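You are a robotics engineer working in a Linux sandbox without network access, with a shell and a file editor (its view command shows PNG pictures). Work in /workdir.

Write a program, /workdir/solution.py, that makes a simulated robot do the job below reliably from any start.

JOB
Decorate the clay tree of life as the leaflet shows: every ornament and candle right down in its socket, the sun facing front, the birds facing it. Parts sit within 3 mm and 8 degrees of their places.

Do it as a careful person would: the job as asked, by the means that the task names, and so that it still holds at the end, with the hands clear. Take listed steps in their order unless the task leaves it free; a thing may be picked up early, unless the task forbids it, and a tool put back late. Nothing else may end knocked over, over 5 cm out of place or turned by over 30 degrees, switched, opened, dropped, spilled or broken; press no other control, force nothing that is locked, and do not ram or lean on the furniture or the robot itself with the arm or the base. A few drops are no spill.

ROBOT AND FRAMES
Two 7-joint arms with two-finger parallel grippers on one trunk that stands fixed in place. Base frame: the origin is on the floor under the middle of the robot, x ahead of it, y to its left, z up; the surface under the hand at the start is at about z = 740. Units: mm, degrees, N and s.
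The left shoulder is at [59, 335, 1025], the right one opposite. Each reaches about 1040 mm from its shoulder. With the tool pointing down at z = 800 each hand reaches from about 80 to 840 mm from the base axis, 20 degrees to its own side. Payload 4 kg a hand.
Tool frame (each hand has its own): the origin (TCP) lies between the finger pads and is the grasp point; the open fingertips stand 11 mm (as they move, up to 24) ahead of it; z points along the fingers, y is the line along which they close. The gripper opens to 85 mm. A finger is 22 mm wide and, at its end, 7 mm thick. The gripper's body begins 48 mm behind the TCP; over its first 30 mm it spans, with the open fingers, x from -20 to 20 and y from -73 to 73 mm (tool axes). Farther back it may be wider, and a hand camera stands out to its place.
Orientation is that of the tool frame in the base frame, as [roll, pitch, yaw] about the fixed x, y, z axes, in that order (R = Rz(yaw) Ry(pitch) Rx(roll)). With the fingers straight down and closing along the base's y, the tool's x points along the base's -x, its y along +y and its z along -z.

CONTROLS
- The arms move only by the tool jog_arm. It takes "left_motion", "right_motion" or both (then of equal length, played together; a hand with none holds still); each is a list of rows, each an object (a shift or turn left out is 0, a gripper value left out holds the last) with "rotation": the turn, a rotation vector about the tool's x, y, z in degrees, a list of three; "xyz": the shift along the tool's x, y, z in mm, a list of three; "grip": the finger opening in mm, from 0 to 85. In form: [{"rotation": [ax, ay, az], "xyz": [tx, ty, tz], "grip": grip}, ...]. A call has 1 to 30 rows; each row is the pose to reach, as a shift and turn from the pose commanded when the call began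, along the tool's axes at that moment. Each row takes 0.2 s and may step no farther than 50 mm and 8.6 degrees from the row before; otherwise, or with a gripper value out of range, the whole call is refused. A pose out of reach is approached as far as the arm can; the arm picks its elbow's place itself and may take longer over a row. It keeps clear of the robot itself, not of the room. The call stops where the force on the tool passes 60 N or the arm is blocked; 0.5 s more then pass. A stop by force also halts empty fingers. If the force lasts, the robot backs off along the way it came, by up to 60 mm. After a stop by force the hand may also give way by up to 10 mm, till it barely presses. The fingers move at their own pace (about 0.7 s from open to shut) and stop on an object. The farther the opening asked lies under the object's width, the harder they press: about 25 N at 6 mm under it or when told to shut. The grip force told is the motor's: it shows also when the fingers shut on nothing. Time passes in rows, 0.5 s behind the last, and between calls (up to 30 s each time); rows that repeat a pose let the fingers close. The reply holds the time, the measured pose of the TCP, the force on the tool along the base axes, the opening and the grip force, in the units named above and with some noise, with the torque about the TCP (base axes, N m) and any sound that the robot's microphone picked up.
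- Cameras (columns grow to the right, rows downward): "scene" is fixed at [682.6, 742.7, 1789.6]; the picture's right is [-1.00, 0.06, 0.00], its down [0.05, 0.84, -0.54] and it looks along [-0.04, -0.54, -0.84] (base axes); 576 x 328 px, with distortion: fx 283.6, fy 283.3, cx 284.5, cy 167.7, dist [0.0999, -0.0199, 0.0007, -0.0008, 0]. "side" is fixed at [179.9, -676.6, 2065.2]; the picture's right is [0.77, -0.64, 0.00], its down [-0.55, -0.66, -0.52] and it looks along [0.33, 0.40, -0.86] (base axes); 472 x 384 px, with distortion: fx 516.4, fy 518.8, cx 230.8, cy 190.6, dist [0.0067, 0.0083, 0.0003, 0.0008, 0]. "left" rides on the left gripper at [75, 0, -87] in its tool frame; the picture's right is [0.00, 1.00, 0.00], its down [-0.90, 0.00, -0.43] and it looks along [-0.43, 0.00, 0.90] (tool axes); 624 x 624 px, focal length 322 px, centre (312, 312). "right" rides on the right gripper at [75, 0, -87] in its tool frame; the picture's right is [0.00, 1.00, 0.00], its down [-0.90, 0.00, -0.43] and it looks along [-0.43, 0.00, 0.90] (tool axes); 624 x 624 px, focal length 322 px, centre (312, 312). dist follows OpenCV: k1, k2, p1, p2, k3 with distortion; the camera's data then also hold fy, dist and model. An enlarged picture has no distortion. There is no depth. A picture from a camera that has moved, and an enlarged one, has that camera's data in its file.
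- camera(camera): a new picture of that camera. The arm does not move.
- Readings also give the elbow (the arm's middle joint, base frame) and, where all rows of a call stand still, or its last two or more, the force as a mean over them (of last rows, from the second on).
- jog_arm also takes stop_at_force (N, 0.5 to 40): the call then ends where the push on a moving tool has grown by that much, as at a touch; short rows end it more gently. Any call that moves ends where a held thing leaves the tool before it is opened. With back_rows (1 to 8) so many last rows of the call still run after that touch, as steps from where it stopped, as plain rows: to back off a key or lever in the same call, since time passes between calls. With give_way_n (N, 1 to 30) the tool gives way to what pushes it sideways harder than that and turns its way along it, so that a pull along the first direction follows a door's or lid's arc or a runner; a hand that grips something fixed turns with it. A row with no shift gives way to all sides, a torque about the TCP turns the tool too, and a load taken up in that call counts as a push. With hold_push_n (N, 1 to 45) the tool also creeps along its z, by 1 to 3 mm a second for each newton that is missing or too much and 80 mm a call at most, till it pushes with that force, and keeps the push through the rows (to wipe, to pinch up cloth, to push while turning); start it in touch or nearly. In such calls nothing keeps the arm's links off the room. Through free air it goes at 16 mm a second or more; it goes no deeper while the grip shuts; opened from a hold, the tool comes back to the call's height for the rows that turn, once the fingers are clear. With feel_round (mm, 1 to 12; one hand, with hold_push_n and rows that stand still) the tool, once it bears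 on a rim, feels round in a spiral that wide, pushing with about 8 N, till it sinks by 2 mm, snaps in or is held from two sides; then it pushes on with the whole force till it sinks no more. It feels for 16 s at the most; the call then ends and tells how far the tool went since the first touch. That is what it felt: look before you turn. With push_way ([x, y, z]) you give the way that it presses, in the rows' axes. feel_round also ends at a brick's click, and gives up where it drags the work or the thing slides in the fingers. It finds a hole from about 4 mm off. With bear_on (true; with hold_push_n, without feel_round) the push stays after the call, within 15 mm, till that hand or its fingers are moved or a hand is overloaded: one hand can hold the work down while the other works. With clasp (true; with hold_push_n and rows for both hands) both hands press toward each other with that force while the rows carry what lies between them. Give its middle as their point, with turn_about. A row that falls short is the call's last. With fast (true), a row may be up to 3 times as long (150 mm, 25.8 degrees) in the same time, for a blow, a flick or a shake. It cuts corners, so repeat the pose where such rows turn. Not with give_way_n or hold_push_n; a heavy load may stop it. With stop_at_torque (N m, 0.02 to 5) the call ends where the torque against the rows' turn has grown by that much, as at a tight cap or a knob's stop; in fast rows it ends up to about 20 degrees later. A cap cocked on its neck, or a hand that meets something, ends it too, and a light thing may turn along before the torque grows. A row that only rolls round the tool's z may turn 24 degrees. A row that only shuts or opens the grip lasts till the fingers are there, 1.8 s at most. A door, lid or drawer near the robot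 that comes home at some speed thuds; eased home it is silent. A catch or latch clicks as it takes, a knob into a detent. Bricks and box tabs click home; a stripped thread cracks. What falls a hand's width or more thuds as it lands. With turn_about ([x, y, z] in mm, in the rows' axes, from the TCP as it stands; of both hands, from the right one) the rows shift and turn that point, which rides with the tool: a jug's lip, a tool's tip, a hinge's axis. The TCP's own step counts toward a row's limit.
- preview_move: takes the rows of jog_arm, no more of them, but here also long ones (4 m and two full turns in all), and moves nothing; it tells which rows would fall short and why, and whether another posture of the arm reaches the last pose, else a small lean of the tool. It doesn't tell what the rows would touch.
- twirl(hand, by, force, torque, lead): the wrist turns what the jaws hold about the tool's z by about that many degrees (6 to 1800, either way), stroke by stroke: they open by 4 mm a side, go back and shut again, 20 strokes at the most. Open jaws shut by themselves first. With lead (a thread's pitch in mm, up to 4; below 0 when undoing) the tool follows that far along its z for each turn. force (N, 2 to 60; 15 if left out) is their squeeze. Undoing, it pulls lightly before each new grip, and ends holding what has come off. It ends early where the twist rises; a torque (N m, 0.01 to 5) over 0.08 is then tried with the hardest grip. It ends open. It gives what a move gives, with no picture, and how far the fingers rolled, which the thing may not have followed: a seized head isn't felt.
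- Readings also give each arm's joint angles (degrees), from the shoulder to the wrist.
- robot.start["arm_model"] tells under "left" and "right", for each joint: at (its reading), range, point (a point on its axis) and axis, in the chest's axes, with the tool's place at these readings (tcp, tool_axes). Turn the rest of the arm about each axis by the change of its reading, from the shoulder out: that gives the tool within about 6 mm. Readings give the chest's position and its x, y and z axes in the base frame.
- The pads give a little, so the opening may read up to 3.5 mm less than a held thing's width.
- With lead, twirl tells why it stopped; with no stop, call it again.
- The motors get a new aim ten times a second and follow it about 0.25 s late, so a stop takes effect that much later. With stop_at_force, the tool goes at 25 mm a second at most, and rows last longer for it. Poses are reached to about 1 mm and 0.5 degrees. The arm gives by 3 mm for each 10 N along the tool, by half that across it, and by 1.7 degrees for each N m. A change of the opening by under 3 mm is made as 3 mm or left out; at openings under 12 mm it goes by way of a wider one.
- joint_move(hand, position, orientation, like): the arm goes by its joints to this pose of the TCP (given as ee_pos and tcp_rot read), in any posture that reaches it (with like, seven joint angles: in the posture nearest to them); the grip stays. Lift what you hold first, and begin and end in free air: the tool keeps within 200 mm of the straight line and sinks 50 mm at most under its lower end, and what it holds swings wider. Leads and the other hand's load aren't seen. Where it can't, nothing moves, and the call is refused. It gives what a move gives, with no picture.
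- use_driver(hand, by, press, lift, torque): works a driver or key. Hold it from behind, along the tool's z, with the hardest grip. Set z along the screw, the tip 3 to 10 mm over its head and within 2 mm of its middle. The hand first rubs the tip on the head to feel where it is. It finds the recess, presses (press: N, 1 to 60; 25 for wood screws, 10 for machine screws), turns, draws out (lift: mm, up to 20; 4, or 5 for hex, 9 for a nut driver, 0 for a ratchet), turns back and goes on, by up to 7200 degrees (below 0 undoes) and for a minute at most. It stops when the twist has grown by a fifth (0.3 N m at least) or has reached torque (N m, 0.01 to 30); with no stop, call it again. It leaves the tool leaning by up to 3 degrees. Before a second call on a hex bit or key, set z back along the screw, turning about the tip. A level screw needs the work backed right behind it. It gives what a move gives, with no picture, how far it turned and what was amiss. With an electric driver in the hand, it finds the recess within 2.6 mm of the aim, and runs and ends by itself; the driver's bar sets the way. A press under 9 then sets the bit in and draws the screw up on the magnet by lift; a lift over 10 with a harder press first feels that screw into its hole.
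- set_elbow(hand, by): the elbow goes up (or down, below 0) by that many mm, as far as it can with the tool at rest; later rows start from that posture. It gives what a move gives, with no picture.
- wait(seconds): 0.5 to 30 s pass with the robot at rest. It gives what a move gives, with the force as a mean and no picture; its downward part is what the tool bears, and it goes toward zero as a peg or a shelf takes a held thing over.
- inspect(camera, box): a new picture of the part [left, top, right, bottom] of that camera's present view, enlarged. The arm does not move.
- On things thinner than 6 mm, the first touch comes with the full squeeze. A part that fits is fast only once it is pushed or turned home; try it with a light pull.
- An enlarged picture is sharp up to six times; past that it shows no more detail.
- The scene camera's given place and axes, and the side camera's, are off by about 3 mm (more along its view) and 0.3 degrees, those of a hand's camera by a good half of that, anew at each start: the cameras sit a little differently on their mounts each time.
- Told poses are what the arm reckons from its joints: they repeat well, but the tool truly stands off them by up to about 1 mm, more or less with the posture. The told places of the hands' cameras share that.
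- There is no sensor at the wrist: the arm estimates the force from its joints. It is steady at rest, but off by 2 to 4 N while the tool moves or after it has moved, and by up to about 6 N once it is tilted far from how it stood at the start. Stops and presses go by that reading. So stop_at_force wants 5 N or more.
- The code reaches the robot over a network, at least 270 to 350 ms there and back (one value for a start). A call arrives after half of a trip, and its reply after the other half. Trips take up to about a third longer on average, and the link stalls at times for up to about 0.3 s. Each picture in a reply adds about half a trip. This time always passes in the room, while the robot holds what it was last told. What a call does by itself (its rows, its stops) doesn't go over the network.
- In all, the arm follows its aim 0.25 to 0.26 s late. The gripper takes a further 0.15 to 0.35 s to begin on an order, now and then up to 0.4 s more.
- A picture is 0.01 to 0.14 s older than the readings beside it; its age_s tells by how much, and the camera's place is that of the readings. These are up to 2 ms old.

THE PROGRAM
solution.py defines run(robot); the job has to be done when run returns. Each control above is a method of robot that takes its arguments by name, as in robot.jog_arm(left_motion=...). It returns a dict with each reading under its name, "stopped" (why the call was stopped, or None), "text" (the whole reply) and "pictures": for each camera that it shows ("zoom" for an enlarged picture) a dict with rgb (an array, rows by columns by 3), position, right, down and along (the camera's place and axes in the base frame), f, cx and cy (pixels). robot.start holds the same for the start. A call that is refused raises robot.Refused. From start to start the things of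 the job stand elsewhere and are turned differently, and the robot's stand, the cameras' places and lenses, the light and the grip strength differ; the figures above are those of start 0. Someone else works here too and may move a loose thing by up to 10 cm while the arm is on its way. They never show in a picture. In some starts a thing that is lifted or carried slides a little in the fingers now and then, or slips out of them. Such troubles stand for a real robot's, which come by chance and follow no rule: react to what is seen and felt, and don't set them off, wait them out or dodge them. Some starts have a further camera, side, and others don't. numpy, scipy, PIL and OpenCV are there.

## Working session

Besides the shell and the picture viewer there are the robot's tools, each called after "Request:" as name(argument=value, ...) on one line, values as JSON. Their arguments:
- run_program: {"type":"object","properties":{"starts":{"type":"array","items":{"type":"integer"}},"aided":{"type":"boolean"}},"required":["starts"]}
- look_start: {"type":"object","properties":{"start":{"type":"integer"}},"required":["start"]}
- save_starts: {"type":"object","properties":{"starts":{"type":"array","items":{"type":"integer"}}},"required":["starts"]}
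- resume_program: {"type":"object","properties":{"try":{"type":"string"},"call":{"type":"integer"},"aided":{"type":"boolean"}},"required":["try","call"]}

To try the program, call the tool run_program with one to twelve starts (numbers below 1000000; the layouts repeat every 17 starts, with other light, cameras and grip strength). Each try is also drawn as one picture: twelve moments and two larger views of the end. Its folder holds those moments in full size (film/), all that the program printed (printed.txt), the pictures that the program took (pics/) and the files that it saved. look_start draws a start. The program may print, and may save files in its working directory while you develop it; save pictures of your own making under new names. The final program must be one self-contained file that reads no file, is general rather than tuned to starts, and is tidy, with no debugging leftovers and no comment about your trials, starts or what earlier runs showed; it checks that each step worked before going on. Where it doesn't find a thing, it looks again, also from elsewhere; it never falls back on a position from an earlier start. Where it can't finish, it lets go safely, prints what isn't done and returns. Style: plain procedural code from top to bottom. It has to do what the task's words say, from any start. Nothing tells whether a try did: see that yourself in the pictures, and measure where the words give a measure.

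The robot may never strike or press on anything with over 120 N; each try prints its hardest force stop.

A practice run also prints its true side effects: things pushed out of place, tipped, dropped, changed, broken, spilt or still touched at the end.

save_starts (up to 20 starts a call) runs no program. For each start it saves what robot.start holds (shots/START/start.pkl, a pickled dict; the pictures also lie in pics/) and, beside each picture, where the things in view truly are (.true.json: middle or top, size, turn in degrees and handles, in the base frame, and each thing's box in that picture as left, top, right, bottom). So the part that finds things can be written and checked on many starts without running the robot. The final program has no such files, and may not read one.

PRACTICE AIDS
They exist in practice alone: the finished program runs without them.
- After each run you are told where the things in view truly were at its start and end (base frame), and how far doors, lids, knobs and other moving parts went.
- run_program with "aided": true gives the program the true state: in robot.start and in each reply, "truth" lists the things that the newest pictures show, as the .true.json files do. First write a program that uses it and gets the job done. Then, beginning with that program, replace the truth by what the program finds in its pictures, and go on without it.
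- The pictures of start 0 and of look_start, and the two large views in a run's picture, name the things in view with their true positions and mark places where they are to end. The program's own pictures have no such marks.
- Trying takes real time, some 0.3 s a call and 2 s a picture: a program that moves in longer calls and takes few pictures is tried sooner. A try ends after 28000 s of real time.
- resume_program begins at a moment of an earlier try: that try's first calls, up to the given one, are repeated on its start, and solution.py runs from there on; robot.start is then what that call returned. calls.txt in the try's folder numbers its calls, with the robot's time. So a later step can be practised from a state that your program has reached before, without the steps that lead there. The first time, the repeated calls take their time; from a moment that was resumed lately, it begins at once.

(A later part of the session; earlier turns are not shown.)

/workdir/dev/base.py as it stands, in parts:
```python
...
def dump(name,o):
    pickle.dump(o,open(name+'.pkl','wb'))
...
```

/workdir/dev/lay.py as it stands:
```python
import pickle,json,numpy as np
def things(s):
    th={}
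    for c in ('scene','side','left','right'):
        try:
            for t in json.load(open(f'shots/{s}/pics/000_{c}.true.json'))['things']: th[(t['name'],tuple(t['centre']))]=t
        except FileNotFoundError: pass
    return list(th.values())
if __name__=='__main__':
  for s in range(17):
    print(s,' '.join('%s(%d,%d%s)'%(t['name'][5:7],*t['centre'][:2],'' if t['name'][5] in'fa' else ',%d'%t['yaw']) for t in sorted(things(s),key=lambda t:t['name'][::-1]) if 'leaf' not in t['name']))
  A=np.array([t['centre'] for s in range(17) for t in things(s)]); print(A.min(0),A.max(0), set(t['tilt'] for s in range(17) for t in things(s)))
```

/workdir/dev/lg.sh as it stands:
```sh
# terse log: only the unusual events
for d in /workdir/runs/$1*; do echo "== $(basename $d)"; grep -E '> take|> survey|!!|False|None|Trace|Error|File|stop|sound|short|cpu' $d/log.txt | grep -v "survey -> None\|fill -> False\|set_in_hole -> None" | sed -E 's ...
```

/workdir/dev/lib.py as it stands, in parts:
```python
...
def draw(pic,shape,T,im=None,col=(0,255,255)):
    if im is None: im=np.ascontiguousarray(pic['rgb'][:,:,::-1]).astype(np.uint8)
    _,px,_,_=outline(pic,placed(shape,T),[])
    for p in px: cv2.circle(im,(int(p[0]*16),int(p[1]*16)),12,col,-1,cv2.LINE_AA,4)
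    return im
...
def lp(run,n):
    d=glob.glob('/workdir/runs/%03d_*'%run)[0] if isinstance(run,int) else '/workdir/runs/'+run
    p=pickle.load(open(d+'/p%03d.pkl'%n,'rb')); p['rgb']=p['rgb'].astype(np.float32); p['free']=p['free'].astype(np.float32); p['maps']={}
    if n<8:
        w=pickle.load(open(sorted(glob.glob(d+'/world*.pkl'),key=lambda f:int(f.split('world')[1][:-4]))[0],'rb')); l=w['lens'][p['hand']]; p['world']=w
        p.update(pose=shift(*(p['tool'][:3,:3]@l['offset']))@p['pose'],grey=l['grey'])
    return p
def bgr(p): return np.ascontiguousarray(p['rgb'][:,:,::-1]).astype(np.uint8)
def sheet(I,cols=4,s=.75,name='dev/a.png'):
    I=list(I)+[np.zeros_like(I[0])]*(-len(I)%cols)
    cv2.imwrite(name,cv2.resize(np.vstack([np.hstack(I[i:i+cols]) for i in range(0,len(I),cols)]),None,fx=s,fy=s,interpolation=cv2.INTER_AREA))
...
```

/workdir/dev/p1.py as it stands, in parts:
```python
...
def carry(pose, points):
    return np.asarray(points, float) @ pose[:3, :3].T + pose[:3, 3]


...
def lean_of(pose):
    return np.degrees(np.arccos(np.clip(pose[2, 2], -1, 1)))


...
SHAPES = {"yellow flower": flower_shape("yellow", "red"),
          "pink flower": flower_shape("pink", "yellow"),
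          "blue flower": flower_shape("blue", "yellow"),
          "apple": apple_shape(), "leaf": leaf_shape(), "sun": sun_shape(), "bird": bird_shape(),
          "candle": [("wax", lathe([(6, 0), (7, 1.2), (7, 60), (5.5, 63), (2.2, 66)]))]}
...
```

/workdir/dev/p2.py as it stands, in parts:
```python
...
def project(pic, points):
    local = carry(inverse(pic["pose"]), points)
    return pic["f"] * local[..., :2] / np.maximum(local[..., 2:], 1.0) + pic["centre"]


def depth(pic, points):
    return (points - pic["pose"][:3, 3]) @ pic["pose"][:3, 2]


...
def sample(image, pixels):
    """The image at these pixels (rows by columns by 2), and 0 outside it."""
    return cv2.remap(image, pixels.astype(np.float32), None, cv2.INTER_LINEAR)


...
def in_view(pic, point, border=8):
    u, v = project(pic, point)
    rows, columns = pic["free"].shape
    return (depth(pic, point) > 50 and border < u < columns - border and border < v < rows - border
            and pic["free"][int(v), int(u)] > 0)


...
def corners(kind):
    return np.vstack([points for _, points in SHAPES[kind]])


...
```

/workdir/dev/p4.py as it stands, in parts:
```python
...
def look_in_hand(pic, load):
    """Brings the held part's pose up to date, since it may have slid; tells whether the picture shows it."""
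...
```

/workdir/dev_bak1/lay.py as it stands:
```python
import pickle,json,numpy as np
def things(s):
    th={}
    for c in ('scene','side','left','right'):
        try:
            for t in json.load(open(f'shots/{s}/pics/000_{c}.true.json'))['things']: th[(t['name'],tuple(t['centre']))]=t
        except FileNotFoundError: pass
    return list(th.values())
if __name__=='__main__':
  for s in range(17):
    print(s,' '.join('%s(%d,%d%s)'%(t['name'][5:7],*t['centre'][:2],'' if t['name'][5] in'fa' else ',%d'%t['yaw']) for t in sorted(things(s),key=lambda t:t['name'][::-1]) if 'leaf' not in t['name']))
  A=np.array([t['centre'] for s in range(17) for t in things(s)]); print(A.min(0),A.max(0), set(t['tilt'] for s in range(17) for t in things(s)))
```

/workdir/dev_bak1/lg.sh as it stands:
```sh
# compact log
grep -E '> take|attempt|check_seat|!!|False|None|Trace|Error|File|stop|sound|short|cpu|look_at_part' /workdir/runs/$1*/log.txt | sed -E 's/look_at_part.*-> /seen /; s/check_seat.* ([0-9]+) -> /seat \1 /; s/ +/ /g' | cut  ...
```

Request:
run_program(starts=[5,13,1,9,2,4,6,8], aided=true)

```text
start 5: the program ran to its end; ended at 3029 s after 2639 calls; force stops 0; side effects: none; picture: runs/014_start5/film.png
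truly, at the start (base frame, mm): clay tree middle [635.0, 125.0, 832.0], turned -90.0 degrees; clay apple middle [839.0, 519.0, 764.0], turned 177.0 degrees; clay apple middle [794.0, -74.0, 764.0], turned 144.0 degrees; clay flower middle [498.0, 275.0, 762.0], turned -61.0 degrees; clay flower middle [748.0, -142.0, 762.0], turned -116.0 degrees; clay leaf middle [624.0, 362.0, 776.0], turned -81.0 degrees; clay leaf middle [525.0, -96.0, 776.0], turned -115.0 degrees; clay flower middle [483.0, 165.0, 762.0], turned 119.0 degrees; clay flower middle [765.0, 1.0, 762.0], turned 100.0 degrees; clay flower middle [483.0, 397.0, 762.0], turned -109.0 degrees; clay flower middle [495.0, -284.0, 752.0], turned 127.0 degrees; clay leaf middle [683.0, 440.0, 776.0], turned -81.0 degrees; clay leaf middle [652.0, -155.0, 776.0], turned -115.0 degrees; clay sun middle [752.0, 451.0, 778.0], turned -81.0 degrees; clay bird middle [672.0, 508.0, 773.0], turned -81.0 degrees; clay bird middle [560.0, -186.0, 773.0], turned -115.0 degrees
truly, at the end (base frame, mm): clay tree middle [635.0, 125.0, 832.0], turned -90.0 degrees; clay apple middle [570.0, 157.0, 818.0], turned -175.0 degrees; clay apple middle [570.0, 93.0, 818.0], turned 155.0 degrees; clay flower middle [570.0, 219.0, 811.0], turned -90.0 degrees; clay flower middle [570.0, 31.0, 811.0], turned -91.0 degrees; clay leaf middle [570.0, 279.0, 814.0], turned -91.0 degrees; clay leaf middle [570.0, -29.0, 814.0], turned -90.0 degrees; clay flower middle [625.0, 91.0, 871.0], turned 90.0 degrees; clay flower middle [765.0, 1.0, 762.0], turned 100.0 degrees; clay flower middle [625.0, 225.0, 861.0], turned -90.0 degrees; clay flower middle [495.0, -284.0, 752.0], turned 127.0 degrees; clay leaf middle [625.0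, 291.0, 854.0], turned -90.0 degrees; clay leaf middle [625.0, -41.0, 854.0], turned -90.0 degrees; clay sun middle [680.0, 125.0, 941.0], turned -90.0 degrees; clay bird middle [680.0, 194.0, 921.0], turned -90.0 degrees; clay bird middle [680.0, 56.0, 921.0], turned 90.0 degrees
Not in place: blue flower, pink flower

start 13: the program ran to its end; ended at 1743 s after 920 calls; force stops 0; side effects: none; picture: runs/014_start13/film.png
truly, at the start (base frame, mm): clay tree middle [617.0, 128.0, 832.0], turned -78.0 degrees; clay apple middle [831.0, 388.0, 764.0], turned -76.0 degrees; clay apple middle [418.0, -165.0, 764.0], turned -170.0 degrees; clay flower middle [393.0, 216.0, 762.0], turned -92.0 degrees; clay flower middle [578.0, -119.0, 768.0], turned -92.0 degrees; clay leaf middle [483.0, 363.0, 776.0], turned -91.0 degrees; clay leaf middle [508.0, -117.0, 776.0], turned -92.0 degrees; clay flower middle [523.0, 575.0, 762.0], turned 146.0 degrees; clay flower middle [596.0, -339.0, 762.0], turned 113.0 degrees; clay flower middle [410.0, 452.0, 762.0], turned -119.0 degrees; clay flower middle [717.0, -170.0, 762.0], turned -171.0 degrees; clay leaf middle [554.0, 430.0, 776.0], turned -91.0 degrees; clay leaf middle [648.0, -122.0, 776.0], turned -92.0 degrees; clay sun middle [624.0, 429.0, 778.0], turned -91.0 degrees; clay bird middle [555.0, 499.0, 773.0], turned -91.0 degrees; clay bird middle [576.0, -186.0, 773.0], turned -92.0 degrees
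truly, at the end (base frame, mm): clay tree middle [617.0, 128.0, 832.0], turned -78.0 degrees; clay apple middle [547.0, 146.0, 818.0], turned -50.0 degrees; clay apple middle [560.0, 83.0, 818.0], turned -171.0 degrees; clay flower middle [534.0, 207.0, 811.0], turned -79.0 degrees; clay flower middle [572.0, 23.0, 811.0], turned -77.0 degrees; clay leaf middle [522.0, 265.0, 814.0], turned -78.0 degrees; clay leaf middle [585.0, -36.0, 814.0], turned -79.0 degrees; clay flower middle [600.0, 159.0, 871.0], turned 161.0 degrees; clay flower middle [614.0, 93.0, 871.0], turned 101.0 degrees; clay flower middle [587.0, 224.0, 861.0], turned -138.0 degrees; clay flower middle [628.0, 28.0, 861.0], turned -139.0 degrees; clay leaf middle [573.0, 289.0, 854.0], turned -78.0 degrees; clay leaf middle [641.0, -36.0, 854.0], turned -78.0 degrees; clay sun middle [661.0, 137.0, 941.0], turned -80.0 degrees; clay bird middle [647.0, 205.0, 921.0], turned -78.0 degrees; clay bird middle [482.0, 381.0, 777.0], turned -91.0 degrees
Not in place: bird

start 1: the program ran to its end; ended at 854 s after 441 calls; force stops 0; side effects: none; picture: runs/014_start1/film.png
truly, at the start (base frame, mm): clay tree middle [657.0, 142.0, 832.0], turned 107.0 degrees; clay apple middle [682.0, 598.0, 764.0], turned 178.0 degrees; clay apple middle [737.0, -326.0, 764.0], turned 0.0 degrees; clay flower middle [465.0, 393.0, 762.0], turned -53.0 degrees; clay flower middle [472.0, -167.0, 762.0], turned 14.0 degrees; clay leaf middle [566.0, 379.0, 776.0], turned -93.0 degrees; clay leaf middle [561.0, -107.0, 776.0], turned -98.0 degrees; clay flower middle [483.0, 240.0, 762.0], turned -22.0 degrees; clay flower middle [785.0, -147.0, 762.0], turned 78.0 degrees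; clay flower middle [621.0, 602.0, 762.0], turned -11.0 degrees; clay flower middle [486.0, 160.0, 762.0], turned -145.0 degrees; clay leaf middle [639.0, 444.0, 776.0], turned -93.0 degrees; clay leaf middle [699.0, -127.0, 776.0], turned -98.0 degrees; clay sun middle [709.0, 440.0, 778.0], turned -93.0 degrees; clay bird middle [642.0, 512.0, 773.0], turned -93.0 degrees; clay bird middle [621.0, -183.0, 773.0], turned -98.0 degrees
truly, at the end (base frame, mm): clay tree middle [657.0, 142.0, 832.0], turned 107.0 degrees; clay apple middle [709.0, 192.0, 818.0], turned 127.0 degrees; clay apple middle [728.0, 131.0, 818.0], turned -65.0 degrees; clay flower middle [691.0, 251.0, 811.0], turned -74.0 degrees; clay flower middle [746.0, 71.0, 811.0], turned 48.0 degrees; clay leaf middle [764.0, 14.0, 814.0], turned -73.0 degrees; clay leaf middle [715.0, -14.0, 854.0], turned -72.0 degrees; clay flower middle [656.0, 178.0, 871.0], turned -74.0 degrees; clay flower middle [676.0, 112.0, 871.0], turned 107.0 degrees; clay flower middle [637.0, 241.0, 861.0], turned -14.0 degrees; clay flower middle [696.0, 50.0, 861.0], turned -134.0 degrees; clay leaf middle [673.0, 309.0, 814.0], turned -73.0 degrees; clay leaf middle [617.0, 304.0, 854.0], turned -66.0 degrees; clay sun middle [613.0, 129.0, 941.0], turned -70.0 degrees; clay bird middle [593.0, 195.0, 921.0], turned -73.0 degrees; clay bird middle [634.0, 63.0, 921.0], turned 107.0 degrees
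Every ornament and candle is in its socket.

start 9: the program ran to its end; ended at 1626 s after 870 calls; force stops 0; side effects: none; picture: runs/014_start9/film.png
truly, at the start (base frame, mm): clay tree middle [535.0, 125.0, 832.0], turned -90.0 degrees; clay apple middle [501.0, 458.0, 764.0], turned -87.0 degrees; clay apple middle [362.0, -162.0, 764.0], turned -135.0 degrees; clay flower middle [693.0, 176.0, 762.0], turned -23.0 degrees; clay flower middle [392.0, 120.0, 762.0], turned -6.0 degrees; clay leaf middle [522.0, 396.0, 776.0], turned -99.0 degrees; clay leaf middle [482.0, -195.0, 776.0], turned -53.0 degrees; clay flower middle [358.0, 291.0, 762.0], turned 144.0 degrees; clay flower middle [643.0, -288.0, 752.0], turned -179.0 degrees; clay flower middle [345.0, 207.0, 762.0], turned 109.0 degrees; clay flower middle [374.0, -35.0, 762.0], turned -172.0 degrees; clay leaf middle [603.0, 452.0, 776.0], turned -99.0 degrees; clay leaf middle [594.0, -111.0, 776.0], turned -53.0 degrees; clay sun middle [672.0, 441.0, 778.0], turned -99.0 degrees; clay bird middle [614.0, 520.0, 773.0], turned -99.0 degrees; clay bird middle [578.0, -206.0, 773.0], turned -53.0 degrees
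truly, at the end (base frame, mm): clay tree middle [535.0, 125.0, 832.0], turned -90.0 degrees; clay apple middle [470.0, 157.0, 818.0], turned -118.0 degrees; clay apple middle [470.0, 93.0, 818.0], turned -160.0 degrees; clay flower middle [470.0, 219.0, 811.0], turned -30.0 degrees; clay flower middle [470.0, 31.0, 811.0], turned -30.0 degrees; clay leaf middle [470.0, 279.0, 814.0], turned -90.0 degrees; clay leaf middle [470.0, -29.0, 814.0], turned -91.0 degrees; clay flower middle [525.0, 91.0, 871.0], turned 151.0 degrees; clay flower middle [643.0, -288.0, 752.0], turned -179.0 degrees; clay flower middle [525.0, 225.0, 861.0], turned 89.0 degrees; clay flower middle [525.0, 25.0, 861.0], turned -151.0 degrees; clay leaf middle [525.0, 291.0, 854.0], turned -91.0 degrees; clay leaf middle [524.0, -41.0, 854.0], turned -90.0 degrees; clay sun middle [580.0, 125.0, 941.0], turned -90.0 degrees; clay bird middle [580.0, 194.0, 921.0], turned -90.0 degrees; clay bird middle [580.0, 56.0, 921.0], turned 90.0 degrees
Not in place: blue flower

start 2: the program ran to its end; ended at 1129 s after 536 calls; force stops 0; side effects: none; picture: runs/014_start2/film.png
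truly, at the start (base frame, mm): clay tree middle [599.0, -108.0, 832.0], turned -99.0 degrees; clay apple middle [768.0, 243.0, 764.0], turned -76.0 degrees; clay apple middle [425.0, -566.0, 764.0], turned 143.0 degrees; clay flower middle [477.0, 360.0, 762.0], turned 38.0 degrees; clay flower middle [706.0, -395.0, 762.0], turned 61.0 degrees; clay leaf middle [514.0, 137.0, 776.0], turned -93.0 degrees; clay leaf middle [495.0, -332.0, 776.0], turned -90.0 degrees; clay flower middle [745.0, 131.0, 762.0], turned -92.0 degrees; clay flower middle [420.0, -285.0, 762.0], turned 66.0 degrees; clay flower middle [416.0, -8.0, 762.0], turned -136.0 degrees; clay flower middle [445.0, -137.0, 762.0], turned 28.0 degrees; clay leaf middle [587.0, 201.0, 776.0], turned -93.0 degrees; clay leaf middle [635.0, -332.0, 776.0], turned -90.0 degrees; clay sun middle [657.0, 198.0, 778.0], turned -93.0 degrees; clay bird middle [590.0, 270.0, 773.0], turned -93.0 degrees; clay bird middle [565.0, -399.0, 773.0], turned -90.0 degrees
truly, at the end (base frame, mm): clay tree middle [599.0, -108.0, 832.0], turned -99.0 degrees; clay apple middle [530.0, -129.0, 818.0], turned 68.0 degrees; clay apple middle [540.0, -66.0, 818.0], turned -177.0 degrees; clay flower middle [550.0, -5.0, 811.0], turned 21.0 degrees; clay flower middle [520.0, -190.0, 811.0], turned 20.0 degrees; clay leaf middle [559.0, 55.0, 814.0], turned -100.0 degrees; clay leaf middle [510.0, -250.0, 814.0], turned -99.0 degrees; clay flower middle [595.0, -73.0, 871.0], turned -100.0 degrees; clay flower middle [584.0, -140.0, 871.0], turned 80.0 degrees; clay flower middle [605.0, -8.0, 861.0], turned -160.0 degrees; clay flower middle [573.0, -205.0, 861.0], turned 20.0 degrees; clay leaf middle [616.0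, 58.0, 854.0], turned -100.0 degrees; clay leaf middle [563.0, -270.0, 854.0], turned -99.0 degrees; clay sun middle [644.0, -115.0, 941.0], turned -99.0 degrees; clay bird middle [655.0, -47.0, 921.0], turned -98.0 degrees; clay bird middle [632.0, -183.0, 921.0], turned 81.0 degrees
Every ornament and candle is in its socket.

start 4: the program ran to its end; ended at 1024 s after 551 calls; force stops 0; side effects: none; picture: runs/014_start4/film.png
truly, at the start (base frame, mm): clay tree middle [637.0, -2.0, 832.0], turned -144.0 degrees; clay apple middle [474.0, 211.0, 764.0], turned -41.0 degrees; clay apple middle [435.0, -314.0, 764.0], turned -131.0 degrees; clay flower middle [827.0, 238.0, 762.0], turned 140.0 degrees; clay flower middle [461.0, -224.0, 762.0], turned -51.0 degrees; clay leaf middle [545.0, 282.0, 776.0], turned -90.0 degrees; clay leaf middle [545.0, -232.0, 776.0], turned -90.0 degrees; clay flower middle [443.0, 279.0, 762.0], turned -51.0 degrees; clay flower middle [768.0, -369.0, 762.0], turned 42.0 degrees; clay flower middle [669.0, 521.0, 762.0], turned -132.0 degrees; clay flower middle [794.0, -227.0, 762.0], turned -6.0 degrees; clay leaf middle [615.0, 350.0, 776.0], turned -90.0 degrees; clay leaf middle [685.0, -232.0, 776.0], turned -90.0 degrees; clay sun middle [685.0, 350.0, 778.0], turned -90.0 degrees; clay bird middle [615.0, 419.0, 773.0], turned -90.0 degrees; clay bird middle [615.0, -299.0, 773.0], turned -90.0 degrees
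truly, at the end (base frame, mm): clay tree middle [637.0, -2.0, 832.0], turned -144.0 degrees; clay apple middle [624.0, 70.0, 818.0], turned -45.0 degrees; clay apple middle [573.0, 32.0, 818.0], turned -124.0 degrees; clay flower middle [675.0, 106.0, 811.0], turned 156.0 degrees; clay flower middle [523.0, -5.0, 811.0], turned -24.0 degrees; clay leaf middle [723.0, 142.0, 814.0], turned -144.0 degrees; clay leaf middle [475.0, -40.0, 814.0], turned 37.0 degrees; clay flower middle [659.0, 27.0, 871.0], turned -25.0 degrees; clay flower middle [604.0, -13.0, 871.0], turned 35.0 degrees; clay flower middle [758.0, 473.0, 762.0], turned -106.0 degrees; clay flower middle [551.0, -53.0, 861.0], turned -24.0 degrees; clay leaf middle [765.0, 105.0, 854.0], turned -144.0 degrees; clay leaf middle [497.0, -92.0, 854.0], turned -144.0 degrees; clay sun middle [663.0, -38.0, 941.0], turned -142.0 degrees; clay bird middle [719.0, 3.0, 921.0], turned -144.0 degrees; clay bird middle [608.0, -79.0, 921.0], turned 36.0 degrees
Not in place: pink flower

start 6: the program ran to its end; ended at 1901 s after 1030 calls; force stops 0; side effects: none; picture: runs/014_start6/film.png
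truly, at the start (base frame, mm): clay tree middle [688.0, -6.0, 832.0], turned -90.0 degrees; clay apple middle [563.0, 142.0, 764.0], turned 56.0 degrees; clay apple middle [794.0, -243.0, 764.0], turned 55.0 degrees; clay flower middle [836.0, 425.0, 762.0], turned -50.0 degrees; clay flower middle [525.0, -47.0, 762.0], turned -5.0 degrees; clay leaf middle [598.0, 294.0, 776.0], turned -88.0 degrees; clay leaf middle [584.0, -223.0, 776.0], turned -89.0 degrees; clay flower middle [557.0, 451.0, 762.0], turned 75.0 degrees; clay flower middle [503.0, -397.0, 762.0], turned -45.0 degrees; clay flower middle [840.0, 240.0, 762.0], turned -129.0 degrees; clay flower middle [495.0, -152.0, 762.0], turned 4.0 degrees; clay leaf middle [666.0, 364.0, 776.0], turned -88.0 degrees; clay leaf middle [724.0, -222.0, 776.0], turned -89.0 degrees; clay sun middle [736.0, 366.0, 778.0], turned -88.0 degrees; clay bird middle [664.0, 433.0, 773.0], turned -88.0 degrees; clay bird middle [655.0, -290.0, 773.0], turned -89.0 degrees
truly, at the end (base frame, mm): clay tree middle [688.0, -6.0, 832.0], turned -90.0 degrees; clay apple middle [622.0, 26.0, 818.0], turned 70.0 degrees; clay apple middle [623.0, -38.0, 818.0], turned 41.0 degrees; clay flower middle [622.0, 88.0, 811.0], turned -28.0 degrees; clay flower middle [542.0, -138.0, 762.0], turned 36.0 degrees; clay leaf middle [622.0, 148.0, 814.0], turned -91.0 degrees; clay leaf middle [623.0, -160.0, 814.0], turned -90.0 degrees; clay flower middle [678.0, 28.0, 871.0], turned 91.0 degrees; clay flower middle [678.0, -40.0, 871.0], turned -90.0 degrees; clay flower middle [677.0, 94.0, 861.0], turned -149.0 degrees; clay flower middle [678.0, -106.0, 861.0], turned 30.0 degrees; clay leaf middle [677.0, 160.0, 854.0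], turned -90.0 degrees; clay leaf middle [678.0, -172.0, 854.0], turned -90.0 degrees; clay sun middle [733.0, -6.0, 941.0], turned -89.0 degrees; clay bird middle [732.0, 63.0, 921.0], turned -90.0 degrees; clay bird middle [733.0, -75.0, 921.0], turned 90.0 degrees
Not in place: yellow flower, sun

start 8: the program ran to its end; ended at 765 s after 390 calls; force stops 0; side effects: none; picture: runs/014_start8/film.png
truly, at the start (base frame, mm): clay tree middle [535.0, 25.0, 832.0], turned -90.0 degrees; clay apple middle [549.0, 506.0, 764.0], turned 161.0 degrees; clay apple middle [440.0, -202.0, 764.0], turned 77.0 degrees; clay flower middle [373.0, 5.0, 762.0], turned 143.0 degrees; clay flower middle [588.0, -194.0, 762.0], turned 168.0 degrees; clay leaf middle [445.0, 282.0, 776.0], turned -90.0 degrees; clay leaf middle [500.0, -296.0, 776.0], turned -77.0 degrees; clay flower middle [581.0, 244.0, 762.0], turned 76.0 degrees; clay flower middle [329.0, -212.0, 762.0], turned -88.0 degrees; clay flower middle [361.0, 333.0, 762.0], turned -84.0 degrees; clay flower middle [377.0, -316.0, 762.0], turned -149.0 degrees; clay leaf middle [515.0, 350.0, 776.0], turned -90.0 degrees; clay leaf middle [636.0, -264.0, 776.0], turned -77.0 degrees; clay sun middle [585.0, 350.0, 778.0], turned -90.0 degrees; clay bird middle [515.0, 419.0, 773.0], turned -90.0 degrees; clay bird middle [584.0, -346.0, 773.0], turned -77.0 degrees
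truly, at the end (base frame, mm): clay tree middle [535.0, 25.0, 832.0], turned -90.0 degrees; clay apple middle [470.0, 57.0, 818.0], turned 125.0 degrees; clay apple middle [470.0, -7.0, 818.0], turned 68.0 degrees; clay flower middle [470.0, 119.0, 811.0], turned 150.0 degrees; clay flower middle [470.0, -69.0, 811.0], turned -31.0 degrees; clay leaf middle [470.0, 179.0, 814.0], turned -91.0 degrees; clay leaf middle [470.0, -129.0, 814.0], turned -91.0 degrees; clay flower middle [525.0, 59.0, 871.0], turned 90.0 degrees; clay flower middle [525.0, -9.0, 871.0], turned -91.0 degrees; clay flower middle [525.0, 125.0, 861.0], turned -90.0 degrees; clay flower middle [525.0, -75.0, 861.0], turned -149.0 degrees; clay leaf middle [525.0, 191.0, 854.0], turned -91.0 degrees; clay leaf middle [525.0, -141.0, 854.0], turned -90.0 degrees; clay sun middle [580.0, 25.0, 941.0], turned -90.0 degrees; clay bird middle [580.0, 94.0, 921.0], turned -90.0 degrees; clay bird middle [580.0, -44.0, 921.0], turned 90.0 degrees
Every ornament and candle is in its socket.
```

```bash
cd /workdir; sh dev/lg.sh 014 110 | uniq | awk '{k=$0; if(!(k in seen)||$0~/^==/){print} seen[k]=1}' | awk '/^==/{n=0} n++<22'
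```

```text
== 014_start1
 > take way(left apple w28 c18.7 to socket0)
 travel left [729.0 140.2 900.4 267.0 45.2 -0.1] None -> True
 > take way(right pink flower w36 c0.2 to socket8)
 travel left [410.0 470.0 1070.0 33.1 10.0 0.0] None -> True
 > take way(right bird w20 c6.7 to socket13)
[survey]
 > take way(right candle w14 c0.1 to socket15)
 travel left [600.0 250.0 1050.0 253.0 10.0 0.0] None -> True
 travel right [600.0 -250.0 1050.0 -253.0 10.0 0.0] None -> True
cpu 44
== 014_start13
 > take way(right leaf w7 c0.5 to socket11)
 travel left [410.0 470.0 1070.0 33.0 10.0 0.0] None -> True
 > take way(left blue flower w36 c0.2 to socket6)
 travel right [410.0 -470.0 1070.0 -33.0 10.0 0.0] None -> True
 > take way(right bird w20 c27.3 to rackT(483.8 363.4 745.8 y-90.0 l0.0))
 #352 t724 jog 14 [482.7 346.9 813.2]  w 20.8 gf 22.4 stop 12 : the force on the tool changed by as much as wa
 lower_into_hole right bird -> False
 #356 t732 jog 14 [482.4 346.7 813.0]  w 20.8 gf 22.8 stop 14 : the force on the tool changed by as much as wa
 #361 t742 jog 9 [482.1 346.8 812.8]  w 20.8 gf 22.6 stop 6 : the force on the tool changed by as much as was 
 > take way(left bird w20 c5.6 to socket14)
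 look_at_part left bird T(483.8 363.4 745.8 y-90.0 l0.0) sunk1 sc1.00 -> None
 take -> False
 travel left [600.0 250.0 1050.0 253.1 10.0 0.0] None -> True
 > take way(right candle w14 c0.0 to socket16)
 look_at_part right candle T(647.6 -190.6 743.4 y1.3 l0.2) sunk1 sc0.67 -> None
 > take way(left candle w14 c0.1 to socket16)
cpu 178
== 014_start2
 travel right [410.0 -470.0 1070.0 -33.4 10.0 0.0] None -> True
 travel right [600.0 -250.0 1050.0 -253.1 10.0 0.0] None -> True
 > take way(left apple w28 c0.0 to socket0)
 travel left [410.0 470.0 1070.0 33.2 10.0 0.0] None -> True
 > take way(left apple w28 c56.7 to tableT(763.1 210.7 744.1 y60.0 l73.0))
 > take way(left pink flower w36 c0.1 to socket9)
 > take way(right pink flower w36 c0.3 to socket8)
 > take way(left candle w14 c0.1 to socket15)
 #421 t903 jog 14 [665.7 20.4 952.0]  w 13.6 gf 30.0 stop 14 : the force on the tool changed by as much as was
 lower_into_hole left candle -> False
 #426 t914 jog 10 [665.4 19.4 940.2]  w 13.6 gf 29.5 stop 9 : the force on the tool changed by as much as was 
cpu 120
== 014_start4
 > take way(right apple w28 c0.0 to socket0)
 > take way(left pink flower w36 c0.2 to socket8)
cpu 84
== 014_start5
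 > take way(right apple w28 c0.1 to socket1)
 look_at_part right apple T(794.4 -73.8 740.0 y-1.0 l0.2) sunk0 sc0.77 -> None
 travel right [410.0 -470.0 1070.0 -33.1 10.0 0.0] None -> True
 > take way(right apple w28 c41.7 to tableT(700.0 -393.9 744.1 y90.0 l73.0))
 > take way(right yellow flower w36 c0.4 to socket3)
 !! preview right hand would fall short: row 26, 27 (row 26: joint 6, 7 at its end (1 is at the shoulder); sho
 !! preview right hand would fall short: row 27 (row 27: joint 6, 7 at its end (1 is at the shoulder); short b
 !! preview right hand would fall short: row 1, 2, 3, 4, 5, 6, 7, 8, 9, 10, 11, 12, 13, 14, 15, 16, 17, 18, 19
 !! preview right hand would fall short: row 2, 3, 4, 5, 6, 7, 8, 9, 10, 11, 12, 13, 14, 15, 16, 17, 18, 19, 2
 travel right [718.5 -133.4 855.1 -16.4 21.8 0.1] 50.50 -> False
 !! preview right hand would fall short: row 1, 2, 3, 4, 5, 6, 7, 8, 9, 10, 11, 12, 13, 14, 15, 16, 17 (row 1:
 travel right [410.0 -470.0 1070.0 -33.1 10.0 0.0] -> False
 #184 t340 jog 9 [650.4 -56.0 924.3]  w 51.1 gf 0.1 right hand out of reach, approached as far as the arm can:
 #185 t341 jog 20 [645.1 -64.8 925.6]  w 51.1 gf 0.1 right hand out of reach, approached as far as the arm can
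 !! preview right hand would fall short: row 1, 2, 3, 4, 5, 6, 7, 8, 9, 10, 11, 12, 13, 14, 15, 16, 17, 18 (ro
 travel right [640.0 -400.0 1050.0 -18.4 10.0 0.0] -> False
 travel right [640.0 -130.0 1050.0 7.5 10.0 0.0] -> False
 travel right [420.0 -140.0 1070.0 16.5 10.0 0.0] -> False
 #233 t372 jog 8 [644.6 -65.7 933.6]  w 85.2 gf 0.0 right hand out of reach, approached as far as the arm can:
 #234 t373 jog 20 [640.5 -73.8 934.5]  w 85.2 gf 0.0 right hand out of reach, approached as far as the arm can
 !! preview right hand would fall short: row 1, 2, 3, 4, 5, 6, 7, 8, 9, 10, 11, 12, 13, 14, 15, 16 (row 1: joi
== 014_start6
 > take way(left yellow flower w36 c0.3 to socket3)
 > take way(right bird w20 c29.0 to rackT(584.8 -290.6 746.1 y-90.0 l0.0))
 > take way(right candle w14 c0.2 to socket16)
cpu 253
== 014_start8
 > take way(right candle w14 c0.1 to socket16)
cpu 40
== 014_start9
 > take way(right blue flower w36 c8.1 to socket7)
 check_seat  T(534.7 124.0 739.4 y-90.1 l0.1) 1 1.60 -> (apple T(469.3 92.4 798.3 y-96.6 l2.2) sunk1 sc0.89, F
 check_seat  T(534.7 124.0 739.4 y-90.1 l0.1) 3 1.60 -> (yellow flower T(469.5 30.6 793.2 y-88.9 l2.2) sunk1 s
 check_seat  T(534.7 124.0 739.4 y-90.1 l0.1) 5 1.60 -> (leaf T(469.4 -29.0 788.3 y-87.5 l2.5) sunk1 sc0.87, F
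 > take way(right leaf w7 c9.5 to socket5)
 #278 t526 jog 14 [470.6 -43.7 852.4]  w 6.8 gf 30.6 stop 9 : the force on the tool changed by as much as was 
 lower_into_hole right leaf -> False
 #282 t533 jog 14 [471.2 -45.9 849.4]  w 6.8 gf 30.8 stop 11 : the force on the tool changed by as much as was
 #286 t540 jog 14 [471.0 -47.3 849.6]  w 6.8 gf 30.8 stop 11 : the force on the tool changed by as much as was
 check_seat  T(534.9 124.2 739.3 y-90.1 l0.1) 1 1.60 -> (apple T(469.4 92.6 798.5 y-92.2 l2.3) sunk1 sc0.89, F
 check_seat  T(534.9 124.2 739.3 y-90.1 l0.1) 3 1.60 -> (yellow flower T(469.6 30.8 793.4 y-91.0 l2.4) sunk1 s
 check_seat  T(534.9 124.2 739.3 y-90.1 l0.1) 5 1.60 -> (leaf T(469.4 -28.9 788.9 y-87.0 l2.5) sunk1 sc0.87, F
 > take way(right leaf w7 c9.4 to socket5)
 #375 t708 jog 14 [470.8 -42.3 853.9]  w 7.2 gf 30.1 stop 8 : the force on the tool changed by as much as was 
 #379 t714 jog 14 [471.2 -43.9 853.9]  w 7.2 gf 30.5 stop 8 : the force on the tool changed by as much as was 
 #383 t722 jog 14 [471.1 -46.1 853.5]  w 7.2 gf 30.4 stop 10 : the force on the tool changed by as much as was
 #387 t729 jog 14 [470.7 -48.5 851.0]  w 7.2 gf 30.9 stop 12 : the force on the tool changed by as much as was
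 check_seat  T(534.9 124.0 738.9 y-90.1 l0.1) 1 1.60 -> (apple T(469.4 92.1 797.9 y-89.7 l2.6) sunk1 sc0.89, F
 check_seat  T(534.9 124.0 738.9 y-90.1 l0.1) 3 1.60 -> (yellow flower T(469.7 30.7 793.0 y-90.4 l2.4) sunk1 s
 check_seat  T(534.9 124.0 738.9 y-90.1 l0.1) 5 1.60 -> (leaf T(469.4 -29.1 788.4 y-87.4 l2.5) sunk1 sc0.87, F
 > take way(right leaf w7 c9.3 to socket5)
```

```bash
cd /workdir; sed -i 's/| grep -v "survey -> None/| grep -v "travel.*True\\|survey -> None/' dev/lg.sh; for s in 4 6 9 13 2; do echo == $s; ls runs/014_start$s | grep world | sort -V | tr '\n' ' '; echo; done; f(){ grep -v "fit \|travel.*True\|jog 1 \[4" | cut -c1-${1:-150}; }; awk '/> take  way\(left pink flower w36 c0.2/{f=1} f&&n++<45' runs/014_start4/log.txt | f; awk '/> take  way\(left yellow flower w36 c0.3/{f=1} f&&n++<45' runs/014_start6/log.txt | f 130 | head -12; grep "check_seat.* 12 " runs/014_start6/log.txt | cut -c1-200 | head -4
```

```text
== 4
world8.pkl world57.pkl world65.pkl world73.pkl world81.pkl world89.pkl world121.pkl world129.pkl 
== 6
world8.pkl world33.pkl world41.pkl world49.pkl world57.pkl world65.pkl world134.pkl world152.pkl world170.pkl world188.pkl world206.pkl world224.pkl world242.pkl world260.pkl 
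== 9
world8.pkl world52.pkl world75.pkl world100.pkl world123.pkl world144.pkl world194.pkl world202.pkl 
== 13
world8.pkl world92.pkl world110.pkl world128.pkl world146.pkl world164.pkl world183.pkl world205.pkl world223.pkl 
== 2
world18.pkl world45.pkl world115.pkl 
 > take  way(left pink flower w36 c0.2 pick[666.7 526.1 790.2 287.8 22.1 0.0] to socket8)
  look_at_part  left pink flower T(668.3 521.3 740.0 y47.9 l0.1) sunk0 sc0.89 -> pink flower T(669.6 522.5 740.1 y48.0 l0.1) sunk0 sc0.86
    #243 t497 jog 13 [668.7 526.9 790.3] F [-0.2 -0.9 0.4] w 50.8 gf 0.0 
    #244 t498 jog 1 [668.6 527.1 790.5] F [-0.1 -1.0 0.5] w 27.6 gf 0.0 
    #245 t500 jog 1 [668.6 527.1 790.5] F [-0.1 -0.9 0.4] w 50.8 gf 0.0 
 take -> False
fill -> False
> survey 
survey -> None
  tree T(636.5 -0.8 740.1 y-143.7 l0.1) racks (T(612.1 350.2 740.0 y90.0 l0.0), T(613.8 -298.7 740.0 y-0.2 l0.0)) leaflet T(863.0 -331.0 740.0 y1.0 l0
    pink flower T(757.0 473.3 784.0 y-45.5 l179.5) sunk0 sc0.85
    sun T(684.1 350.3 746.0 y90.0 l0.1) sunk1 sc0.83
    leaf T(614.2 350.1 746.1 y90.2 l0.2) sunk1 sc0.78
    bird T(614.0 418.3 745.9 y-90.4 l0.1) sunk1 sc0.76
    candle T(685.3 -298.6 743.3 y0.3 l0.2) sunk1 sc0.75
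    bird T(615.6 -298.5 746.0 y-90.3 l0.1) sunk1 sc0.75
    candle T(682.7 417.9 743.4 y7.5 l0.2) sunk1 sc0.73
> fill  8
fill -> False
> survey 
survey -> None
  tree T(636.6 -0.9 740.1 y-143.7 l0.1) racks (T(612.2 350.1 740.0 y90.0 l0.0), T(613.8 -298.8 740.0 y89.7 l0.0)) leaflet T(863.0 -334.0 740.0 y0.0 l0
 > take  way(left yellow flower w36 c0.3 pick[521.8 -50.3 790.5 54.2 21.9 0.0] to socket3)
  look_at_part  left yellow flower T(524.6 -46.4 740.2 y-5.8 l0.1) sunk0 sc0.90 -> yellow flower T(524.2 -47.4 740.1 y-5.5 l0.0) s
    #122 t239 jog 12 [521.2 -51.7 791.1] F [0.6 0.4 2.0] w 50.9 gf 0.1 
    #123 t241 jog 1 [521.1 -51.6 790.9] F [0.5 0.4 1.9] w 28.1 gf 0.0 
    #124 t242 jog 1 [521.1 -51.6 790.9] F [0.6 0.5 2.0] w 50.9 gf 0.0 
 take -> False
fill -> False
> survey 
survey -> None
  tree T(687.4 -6.0 740.0 y-89.9 l0.0) racks (T(664.8 363.9 740.0 y1.8 l0.0), T(652.6 -290.0 740.1 y90.6 l0.0)) leaflet T(884.0 -2
    blue flower T(556.6 451.2 740.0 y14.8 l0.1) sunk0 sc0.91
    pink flower T(495.1 -152.2 740.0 y3.4 l0.1) sunk0 sc0.91
 check_seat (pic104) T(689.0 -6.0 739.6 y-90.0 l0.1) 12 -> (sun T(733.6 -6.3 908.3 y-89.4 l0.1) sunk1 sc0.83, True)
```

```bash
cd /workdir; grep "yellow flower T" runs/014_start6/log.txt | sed -n '4,7p' | cut -c1-150; grep "^    [a-z ]* T(" runs/014_start9/log.txt | grep "blue" | head -4; cat > dev/v3.py <<'E'
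# crops around a world point in the pictures n0..n1 of a run
from lib import *
run=sys.argv[1]; n0,n1=int(sys.argv[2]),int(sys.argv[3]); P=np.array(list(map(float,sys.argv[4:7]))); half=float(sys.argv[7]) if len(sys.argv)>7 else 50
I=[]
for n in range(n0,n1):
    p=lp(run,n)
    if not in_view(p,P): continue
    c=project(p,P); r=half*p['f']/depth(p,P); t=np.linspace(-r,r,200)
    im=sample(p['rgb'],np.dstack(np.meshgrid(c[0]+t,c[1]+t)))[:,:,::-1].astype(np.uint8).copy(); cv2.putText(im,str(n),(3,15),0,.5,(0,0,255),1); I.append(im)
import os
old=pickle.load(open('dev/crops.pkl','rb')) if os.environ.get('ADD') else []
I=old+I[:6]+[np.zeros_like(I[0])]*(-len(I[:6])%6); pickle.dump(I,open('dev/crops.pkl','wb')); sheet(I,6,1)
E
python3 dev/v3.py 014_start4 49 65 758 473 770; ADD=1 python3 dev/v3.py 014_start6 25 41 542 -138 770;  ADD=1 python3 dev/v3.py 014_start9 0 8 643 -288 752; ADD=1 python3 dev/v3.py 014_start13 74 92 482 381 777; ADD=1 python3 dev/v3.py 014_start6 116 134 733 -6 941
```

```text
 check_seat (pic15) T(687.3 -6.4 739.8 y-89.9 l0.1) 2 -> (yellow flower T(621.8 87.5 788.8 y-87.9 l0.4) sunk1 sc0.84, True)
  look_at_part  left yellow flower T(524.6 -46.4 740.2 y-5.8 l0.1) sunk0 sc0.90 -> yellow flower T(524.2 -47.4 740.1 y-5.5 l0.0) sunk0 sc0.87
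    yellow flower T(541.5 -138.3 784.8 y-84.3 l179.5) sunk0 sc0.90
    yellow flower T(541.4 -138.3 785.0 y-84.4 l179.5) sunk0 sc0.89
    blue flower T(356.8 290.1 740.0 y23.6 l0.1) sunk0 sc0.93
    blue flower T(655.0 -268.1 740.6 y-118.9 l64.2) sunk0 sc0.77
    blue flower T(654.9 -268.2 740.7 y-118.4 l64.3) sunk0 sc0.76
    blue flower T(654.8 -268.2 740.5 y-119.0 l63.9) sunk0 sc0.76
```

View /workdir/dev/a.png

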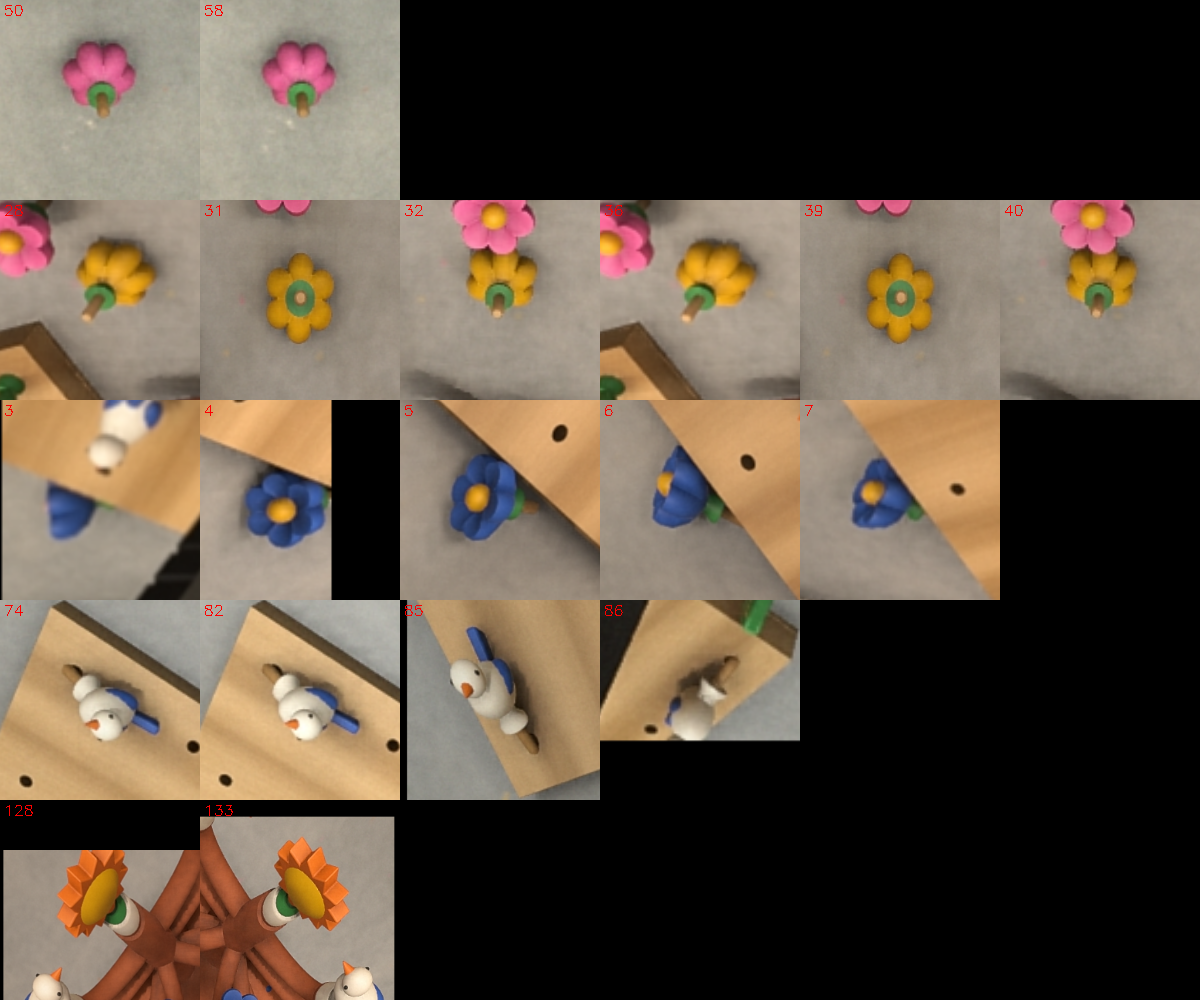

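```bash
cd /workdir; f(){ grep -v "travel.*True\|jog 1 \[4" | cut -c1-${1:-150}; }; awk '/> take  way\(right bird w20 c27.3/{f=1} f&&n++<36' runs/014_start13/log.txt | f 135; awk '/> take  way\(right leaf w7 c9.5/{f=1} f&&n++<42' runs/014_start9/log.txt | f 135 | grep -v "fit look\|look_at_holder"
```

```text
 > take  way(right bird w20 c27.3 pick[575.0 -197.7 796.9 -271.8 32.1 -0.0] to rackT(483.8 363.4 745.8 y-90.0 l0.0))
  look_at_part  right bird T(575.4 -187.1 746.0 y-91.8 l0.1) sunk1 sc0.74 -> bird T(576.5 -192.0 746.0 y-91.7 l0.2) sunk1 sc0.64
    #342 t704 jog 12 [575.9 -202.0 797.2] F [-2.0 -0.4 -0.9] w 34.9 gf 0.1 
    #343 t705 jog 1 [575.9 -202.2 797.3] F [-1.8 -0.3 -0.9] w 20.8 gf 23.2 
 take -> True
 > set_in_hole  rackT(483.8 363.4 745.8 y-90.0 l0.0) [483.8 353.2 797.1 -269.8 32.4 -0.1]
     fit attempt d [0.1 2.9 -0.3] rot [0.5 -0.1 0.0] sup 0.83
  look_in_hand pic69 bird held T(16.6 -0.0 50.6 y0.1 l148.1) -> True
     fit look_at_holder d [-1.1 -4.0 -0.0] rot [0.0 0.0 -0.0] sup 1.00
  look_at_holder  pic69 T(483.8 363.4 761.8 y0.0 l0.0) rackT(483.8 363.4 745.8 y-90.0 l0.0) (2, 2, 0.20, 0.15 ..6) -> T(482.7 359.3 761
     fit attempt d [-0.0 0.6 -0.4] rot [-0.4 0.0 0.0] sup 0.79
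     fit attempt d [-0.0 0.9 -0.6] rot [-0.6 0.1 0.0] sup 0.78
     fit attempt d [-0.1 0.9 3.4] rot [-0.6 0.1 0.0] sup 0.78
     fit attempt d [0.1 5.5 -3.0] rot [5.8 2.4 -0.1] sup 0.17
     fit attempt d [-0.1 -6.1 -1.3] rot [-12.5 0.1 0.1] sup 0.79
     fit attempt d [-0.0 -4.2 3.1] rot [-6.7 -0.1 -0.2] sup 0.58
     fit attempt d [-0.1 8.1 -1.9] rot [8.8 4.4 -2.2] sup 0.23
     fit attempt d [-0.3 -0.4 1.8] rot [3.5 1.7 -0.3] sup 0.50
     fit attempt d [-0.1 8.1 2.6] rot [11.4 0.1 -0.0] sup 0.78
     fit attempt d [0.0 -2.6 -1.7] rot [-16.1 0.3 0.5] sup 0.26
     fit attempt d [-0.0 -16.7 0.2] rot [-19.2 0.1 -0.0] sup 0.56
     fit attempt d [-0.0 -11.5 0.7] rot [-19.6 -0.0 -0.1] sup 0.56
     fit attempt d [-0.1 -6.9 7.6] rot [-5.8 0.0 0.0] sup 0.41
     fit attempt d [0.4 -6.4 4.6] rot [5.0 -2.3 -3.9] sup 0.53
     fit attempt d [0.7 -2.8 5.4] rot [0.5 -2.7 0.5] sup 0.48
     fit attempt d [0.1 -3.0 6.0] rot [13.0 -0.2 1.7] sup 0.45
  look_in_hand pic70 bird held T(16.3 0.0 51.2 y0.1 l147.8) -> True
     fit look_at_holder d [-0.0 -0.3 0.0] rot [0.0 0.0 -0.0] sup 1.00
  look_at_holder  pic70 T(482.7 359.3 761.8 y-0.0 l0.0) rackT(483.8 363.4 745.8 y-90.0 l0.0) (0.60, 0.60, 0.20, 0.05 ..6) -> T(482.7 35
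     #352 t724 jog 14 [482.7 346.9 813.2] F [-1.3 -0.6 1.2] w 20.8 gf 22.4 stopped in row 12 (right hand): the force on the tool change
  lower_into_hole  right bird -> False
     fit attempt d [-0.0 0.3 -0.2] rot [-0.2 0.0 0.0] sup 0.79
 > take  way(right leaf w7 c9.5 pick[468.3 -40.1 836.3 -264.5 56.4 -3.5] to socket5)
  look_at_part  right leaf T(469.4 -29.0 788.3 y-87.5 l2.5) sunk1 sc0.87 -> leaf T(470.5 -36.9 788.0 y-90.6 l1.8) sunk1 sc0.77
    #269 t512 jog 13 [469.8 -47.8 836.1] F [0.1 0.2 2.4] w 20.8 gf 0.1 
 take -> True
 > set_in_hole  socket5 [469.6 -42.3 831.3 -270.5 57.8 0.4]
     fit attempt d [0.3 2.9 -2.0] rot [3.2 -0.3 0.6] sup 0.92
  look_in_hand pic61 leaf held T(33.8 -0.4 39.5 y-1.1 l125.4) -> True
     fit attempt d [-0.0 2.0 -0.4] rot [0.7 0.1 -0.3] sup 0.92
  look_in_hand pic62 leaf held T(33.0 -0.4 41.3 y-0.6 l126.1) -> True
     #278 t526 jog 14 [470.6 -43.7 852.4] F [0.3 1.5 3.4] w 6.8 gf 30.6 stopped in row 9 (right hand): the force on the tool changed by
  lower_into_hole  right leaf -> False
     fit attempt d [-0.1 1.0 -0.4] rot [-0.7 0.1 -0.5] sup 0.92
  look_in_hand pic63 leaf held T(32.7 -0.3 42.4 y0.2 l125.4) -> True
     #282 t533 jog 14 [471.2 -45.9 849.4] F [0.4 -0.9 3.2] w 6.8 gf 30.8 stopped in row 11 (right hand): the force on the tool changed 
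  lower_into_hole  right leaf -> False
     fit attempt d [-0.1 1.2 -0.4] rot [-1.0 -0.0 0.3] sup 0.99
  look_in_hand pic64 leaf held T(32.4 -0.2 43.6 y-0.3 l124.3) -> True
     #286 t540 jog 14 [471.0 -47.3 849.6] F [-0.6 -1.2 1.7] w 6.8 gf 30.8 stopped in row 11 (right hand): the force on the tool changed
  lower_into_hole  right leaf -> False
     fit attempt d [-0.0 1.1 -0.4] rot [-1.0 0.0 -0.1] sup 0.99
  look_in_hand pic65 leaf held T(32.1 -0.2 44.7 y-0.2 l123.3) -> True
     #290 t548 jog 14 [471.0 -48.5 845.4] F [-0.8 0.0 4.2] w 6.8 gf 30.7 
     #291 t551 jog 6 [471.3 -48.7 837.0] F [-0.4 0.3 3.1] w 6.8 gf 30.4 
  lower_into_hole  right leaf -> True
 set_in_hole -> T(534.5 126.1 741.3 y-89.9 l0.3)
 check_seat (pic66) T(534.5 126.1 741.3 y-89.9 l0.3) 5 -> (leaf T(469.8 -28.3 784.9 y-90.5 l1.1) sunk1 sc0.89, True)
fill -> True
> fill  6
```

```bash
cd /workdir; cat > dev/v4.py <<'E'
# in-hand pictures with the pose that was fitted to them (taken from the next picture's world)
from lib import *
I=[]
for a in sys.argv[1:]:
    run,n=a.split(':'); n=int(n); p=lp(run,n); w=p['world']; im=bgr(p); load=dict(w['load']); look_in_hand(p,load)
    draw(p,SHAPES[load['kind']],p['tool']@load['held'],im)
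    for t in p['truth'] or []:
        l=(np.array(t['centre'])-p['tool'][:3,3])@p['tool'][:3,:3]
        if np.linalg.norm(l)<40 and 'tree' not in t['name']:
            c=corners(load['kind']); mid=(c.min(0)+c.max(0))/2; print(n,'true',l,'tilt',t['tilt'],'fit',carry(load['held'],mid),round(lean_of(p['tool']@load['held']),1))
    cv2.putText(im,str(n),(5,25),0,.8,(0,0,255),2); I.append(im)
sheet(I,3,.75)
E
python3 dev/v4.py 014_start13:69 014_start13:70 014_start13:71 014_start9:61 014_start9:62 014_start9:64
```

```text
69 true [-1.18  0.64 30.01] tilt 0 fit [ 2.19 -0.03 27.99] 0.8
70 true [-1.66  0.69 29.46] tilt 1 fit [ 1.71 -0.   28.77] 0.5
71 true [-1.56  0.86 29.73] tilt 0 fit [ 1.49 -0.01 29.16] 0.1
61 true [ 8.33 -0.51 27.37] tilt 1 fit [ 8.97 -0.17 21.83] 3.2
62 true [ 7.99 -0.49 27.28] tilt 2 fit [ 8.32 -0.19 23.38] 0.8
64 true [ 8.06 -0.31 27.67] tilt 2 fit [ 7.17 -0.07 26.39] 1.4
```

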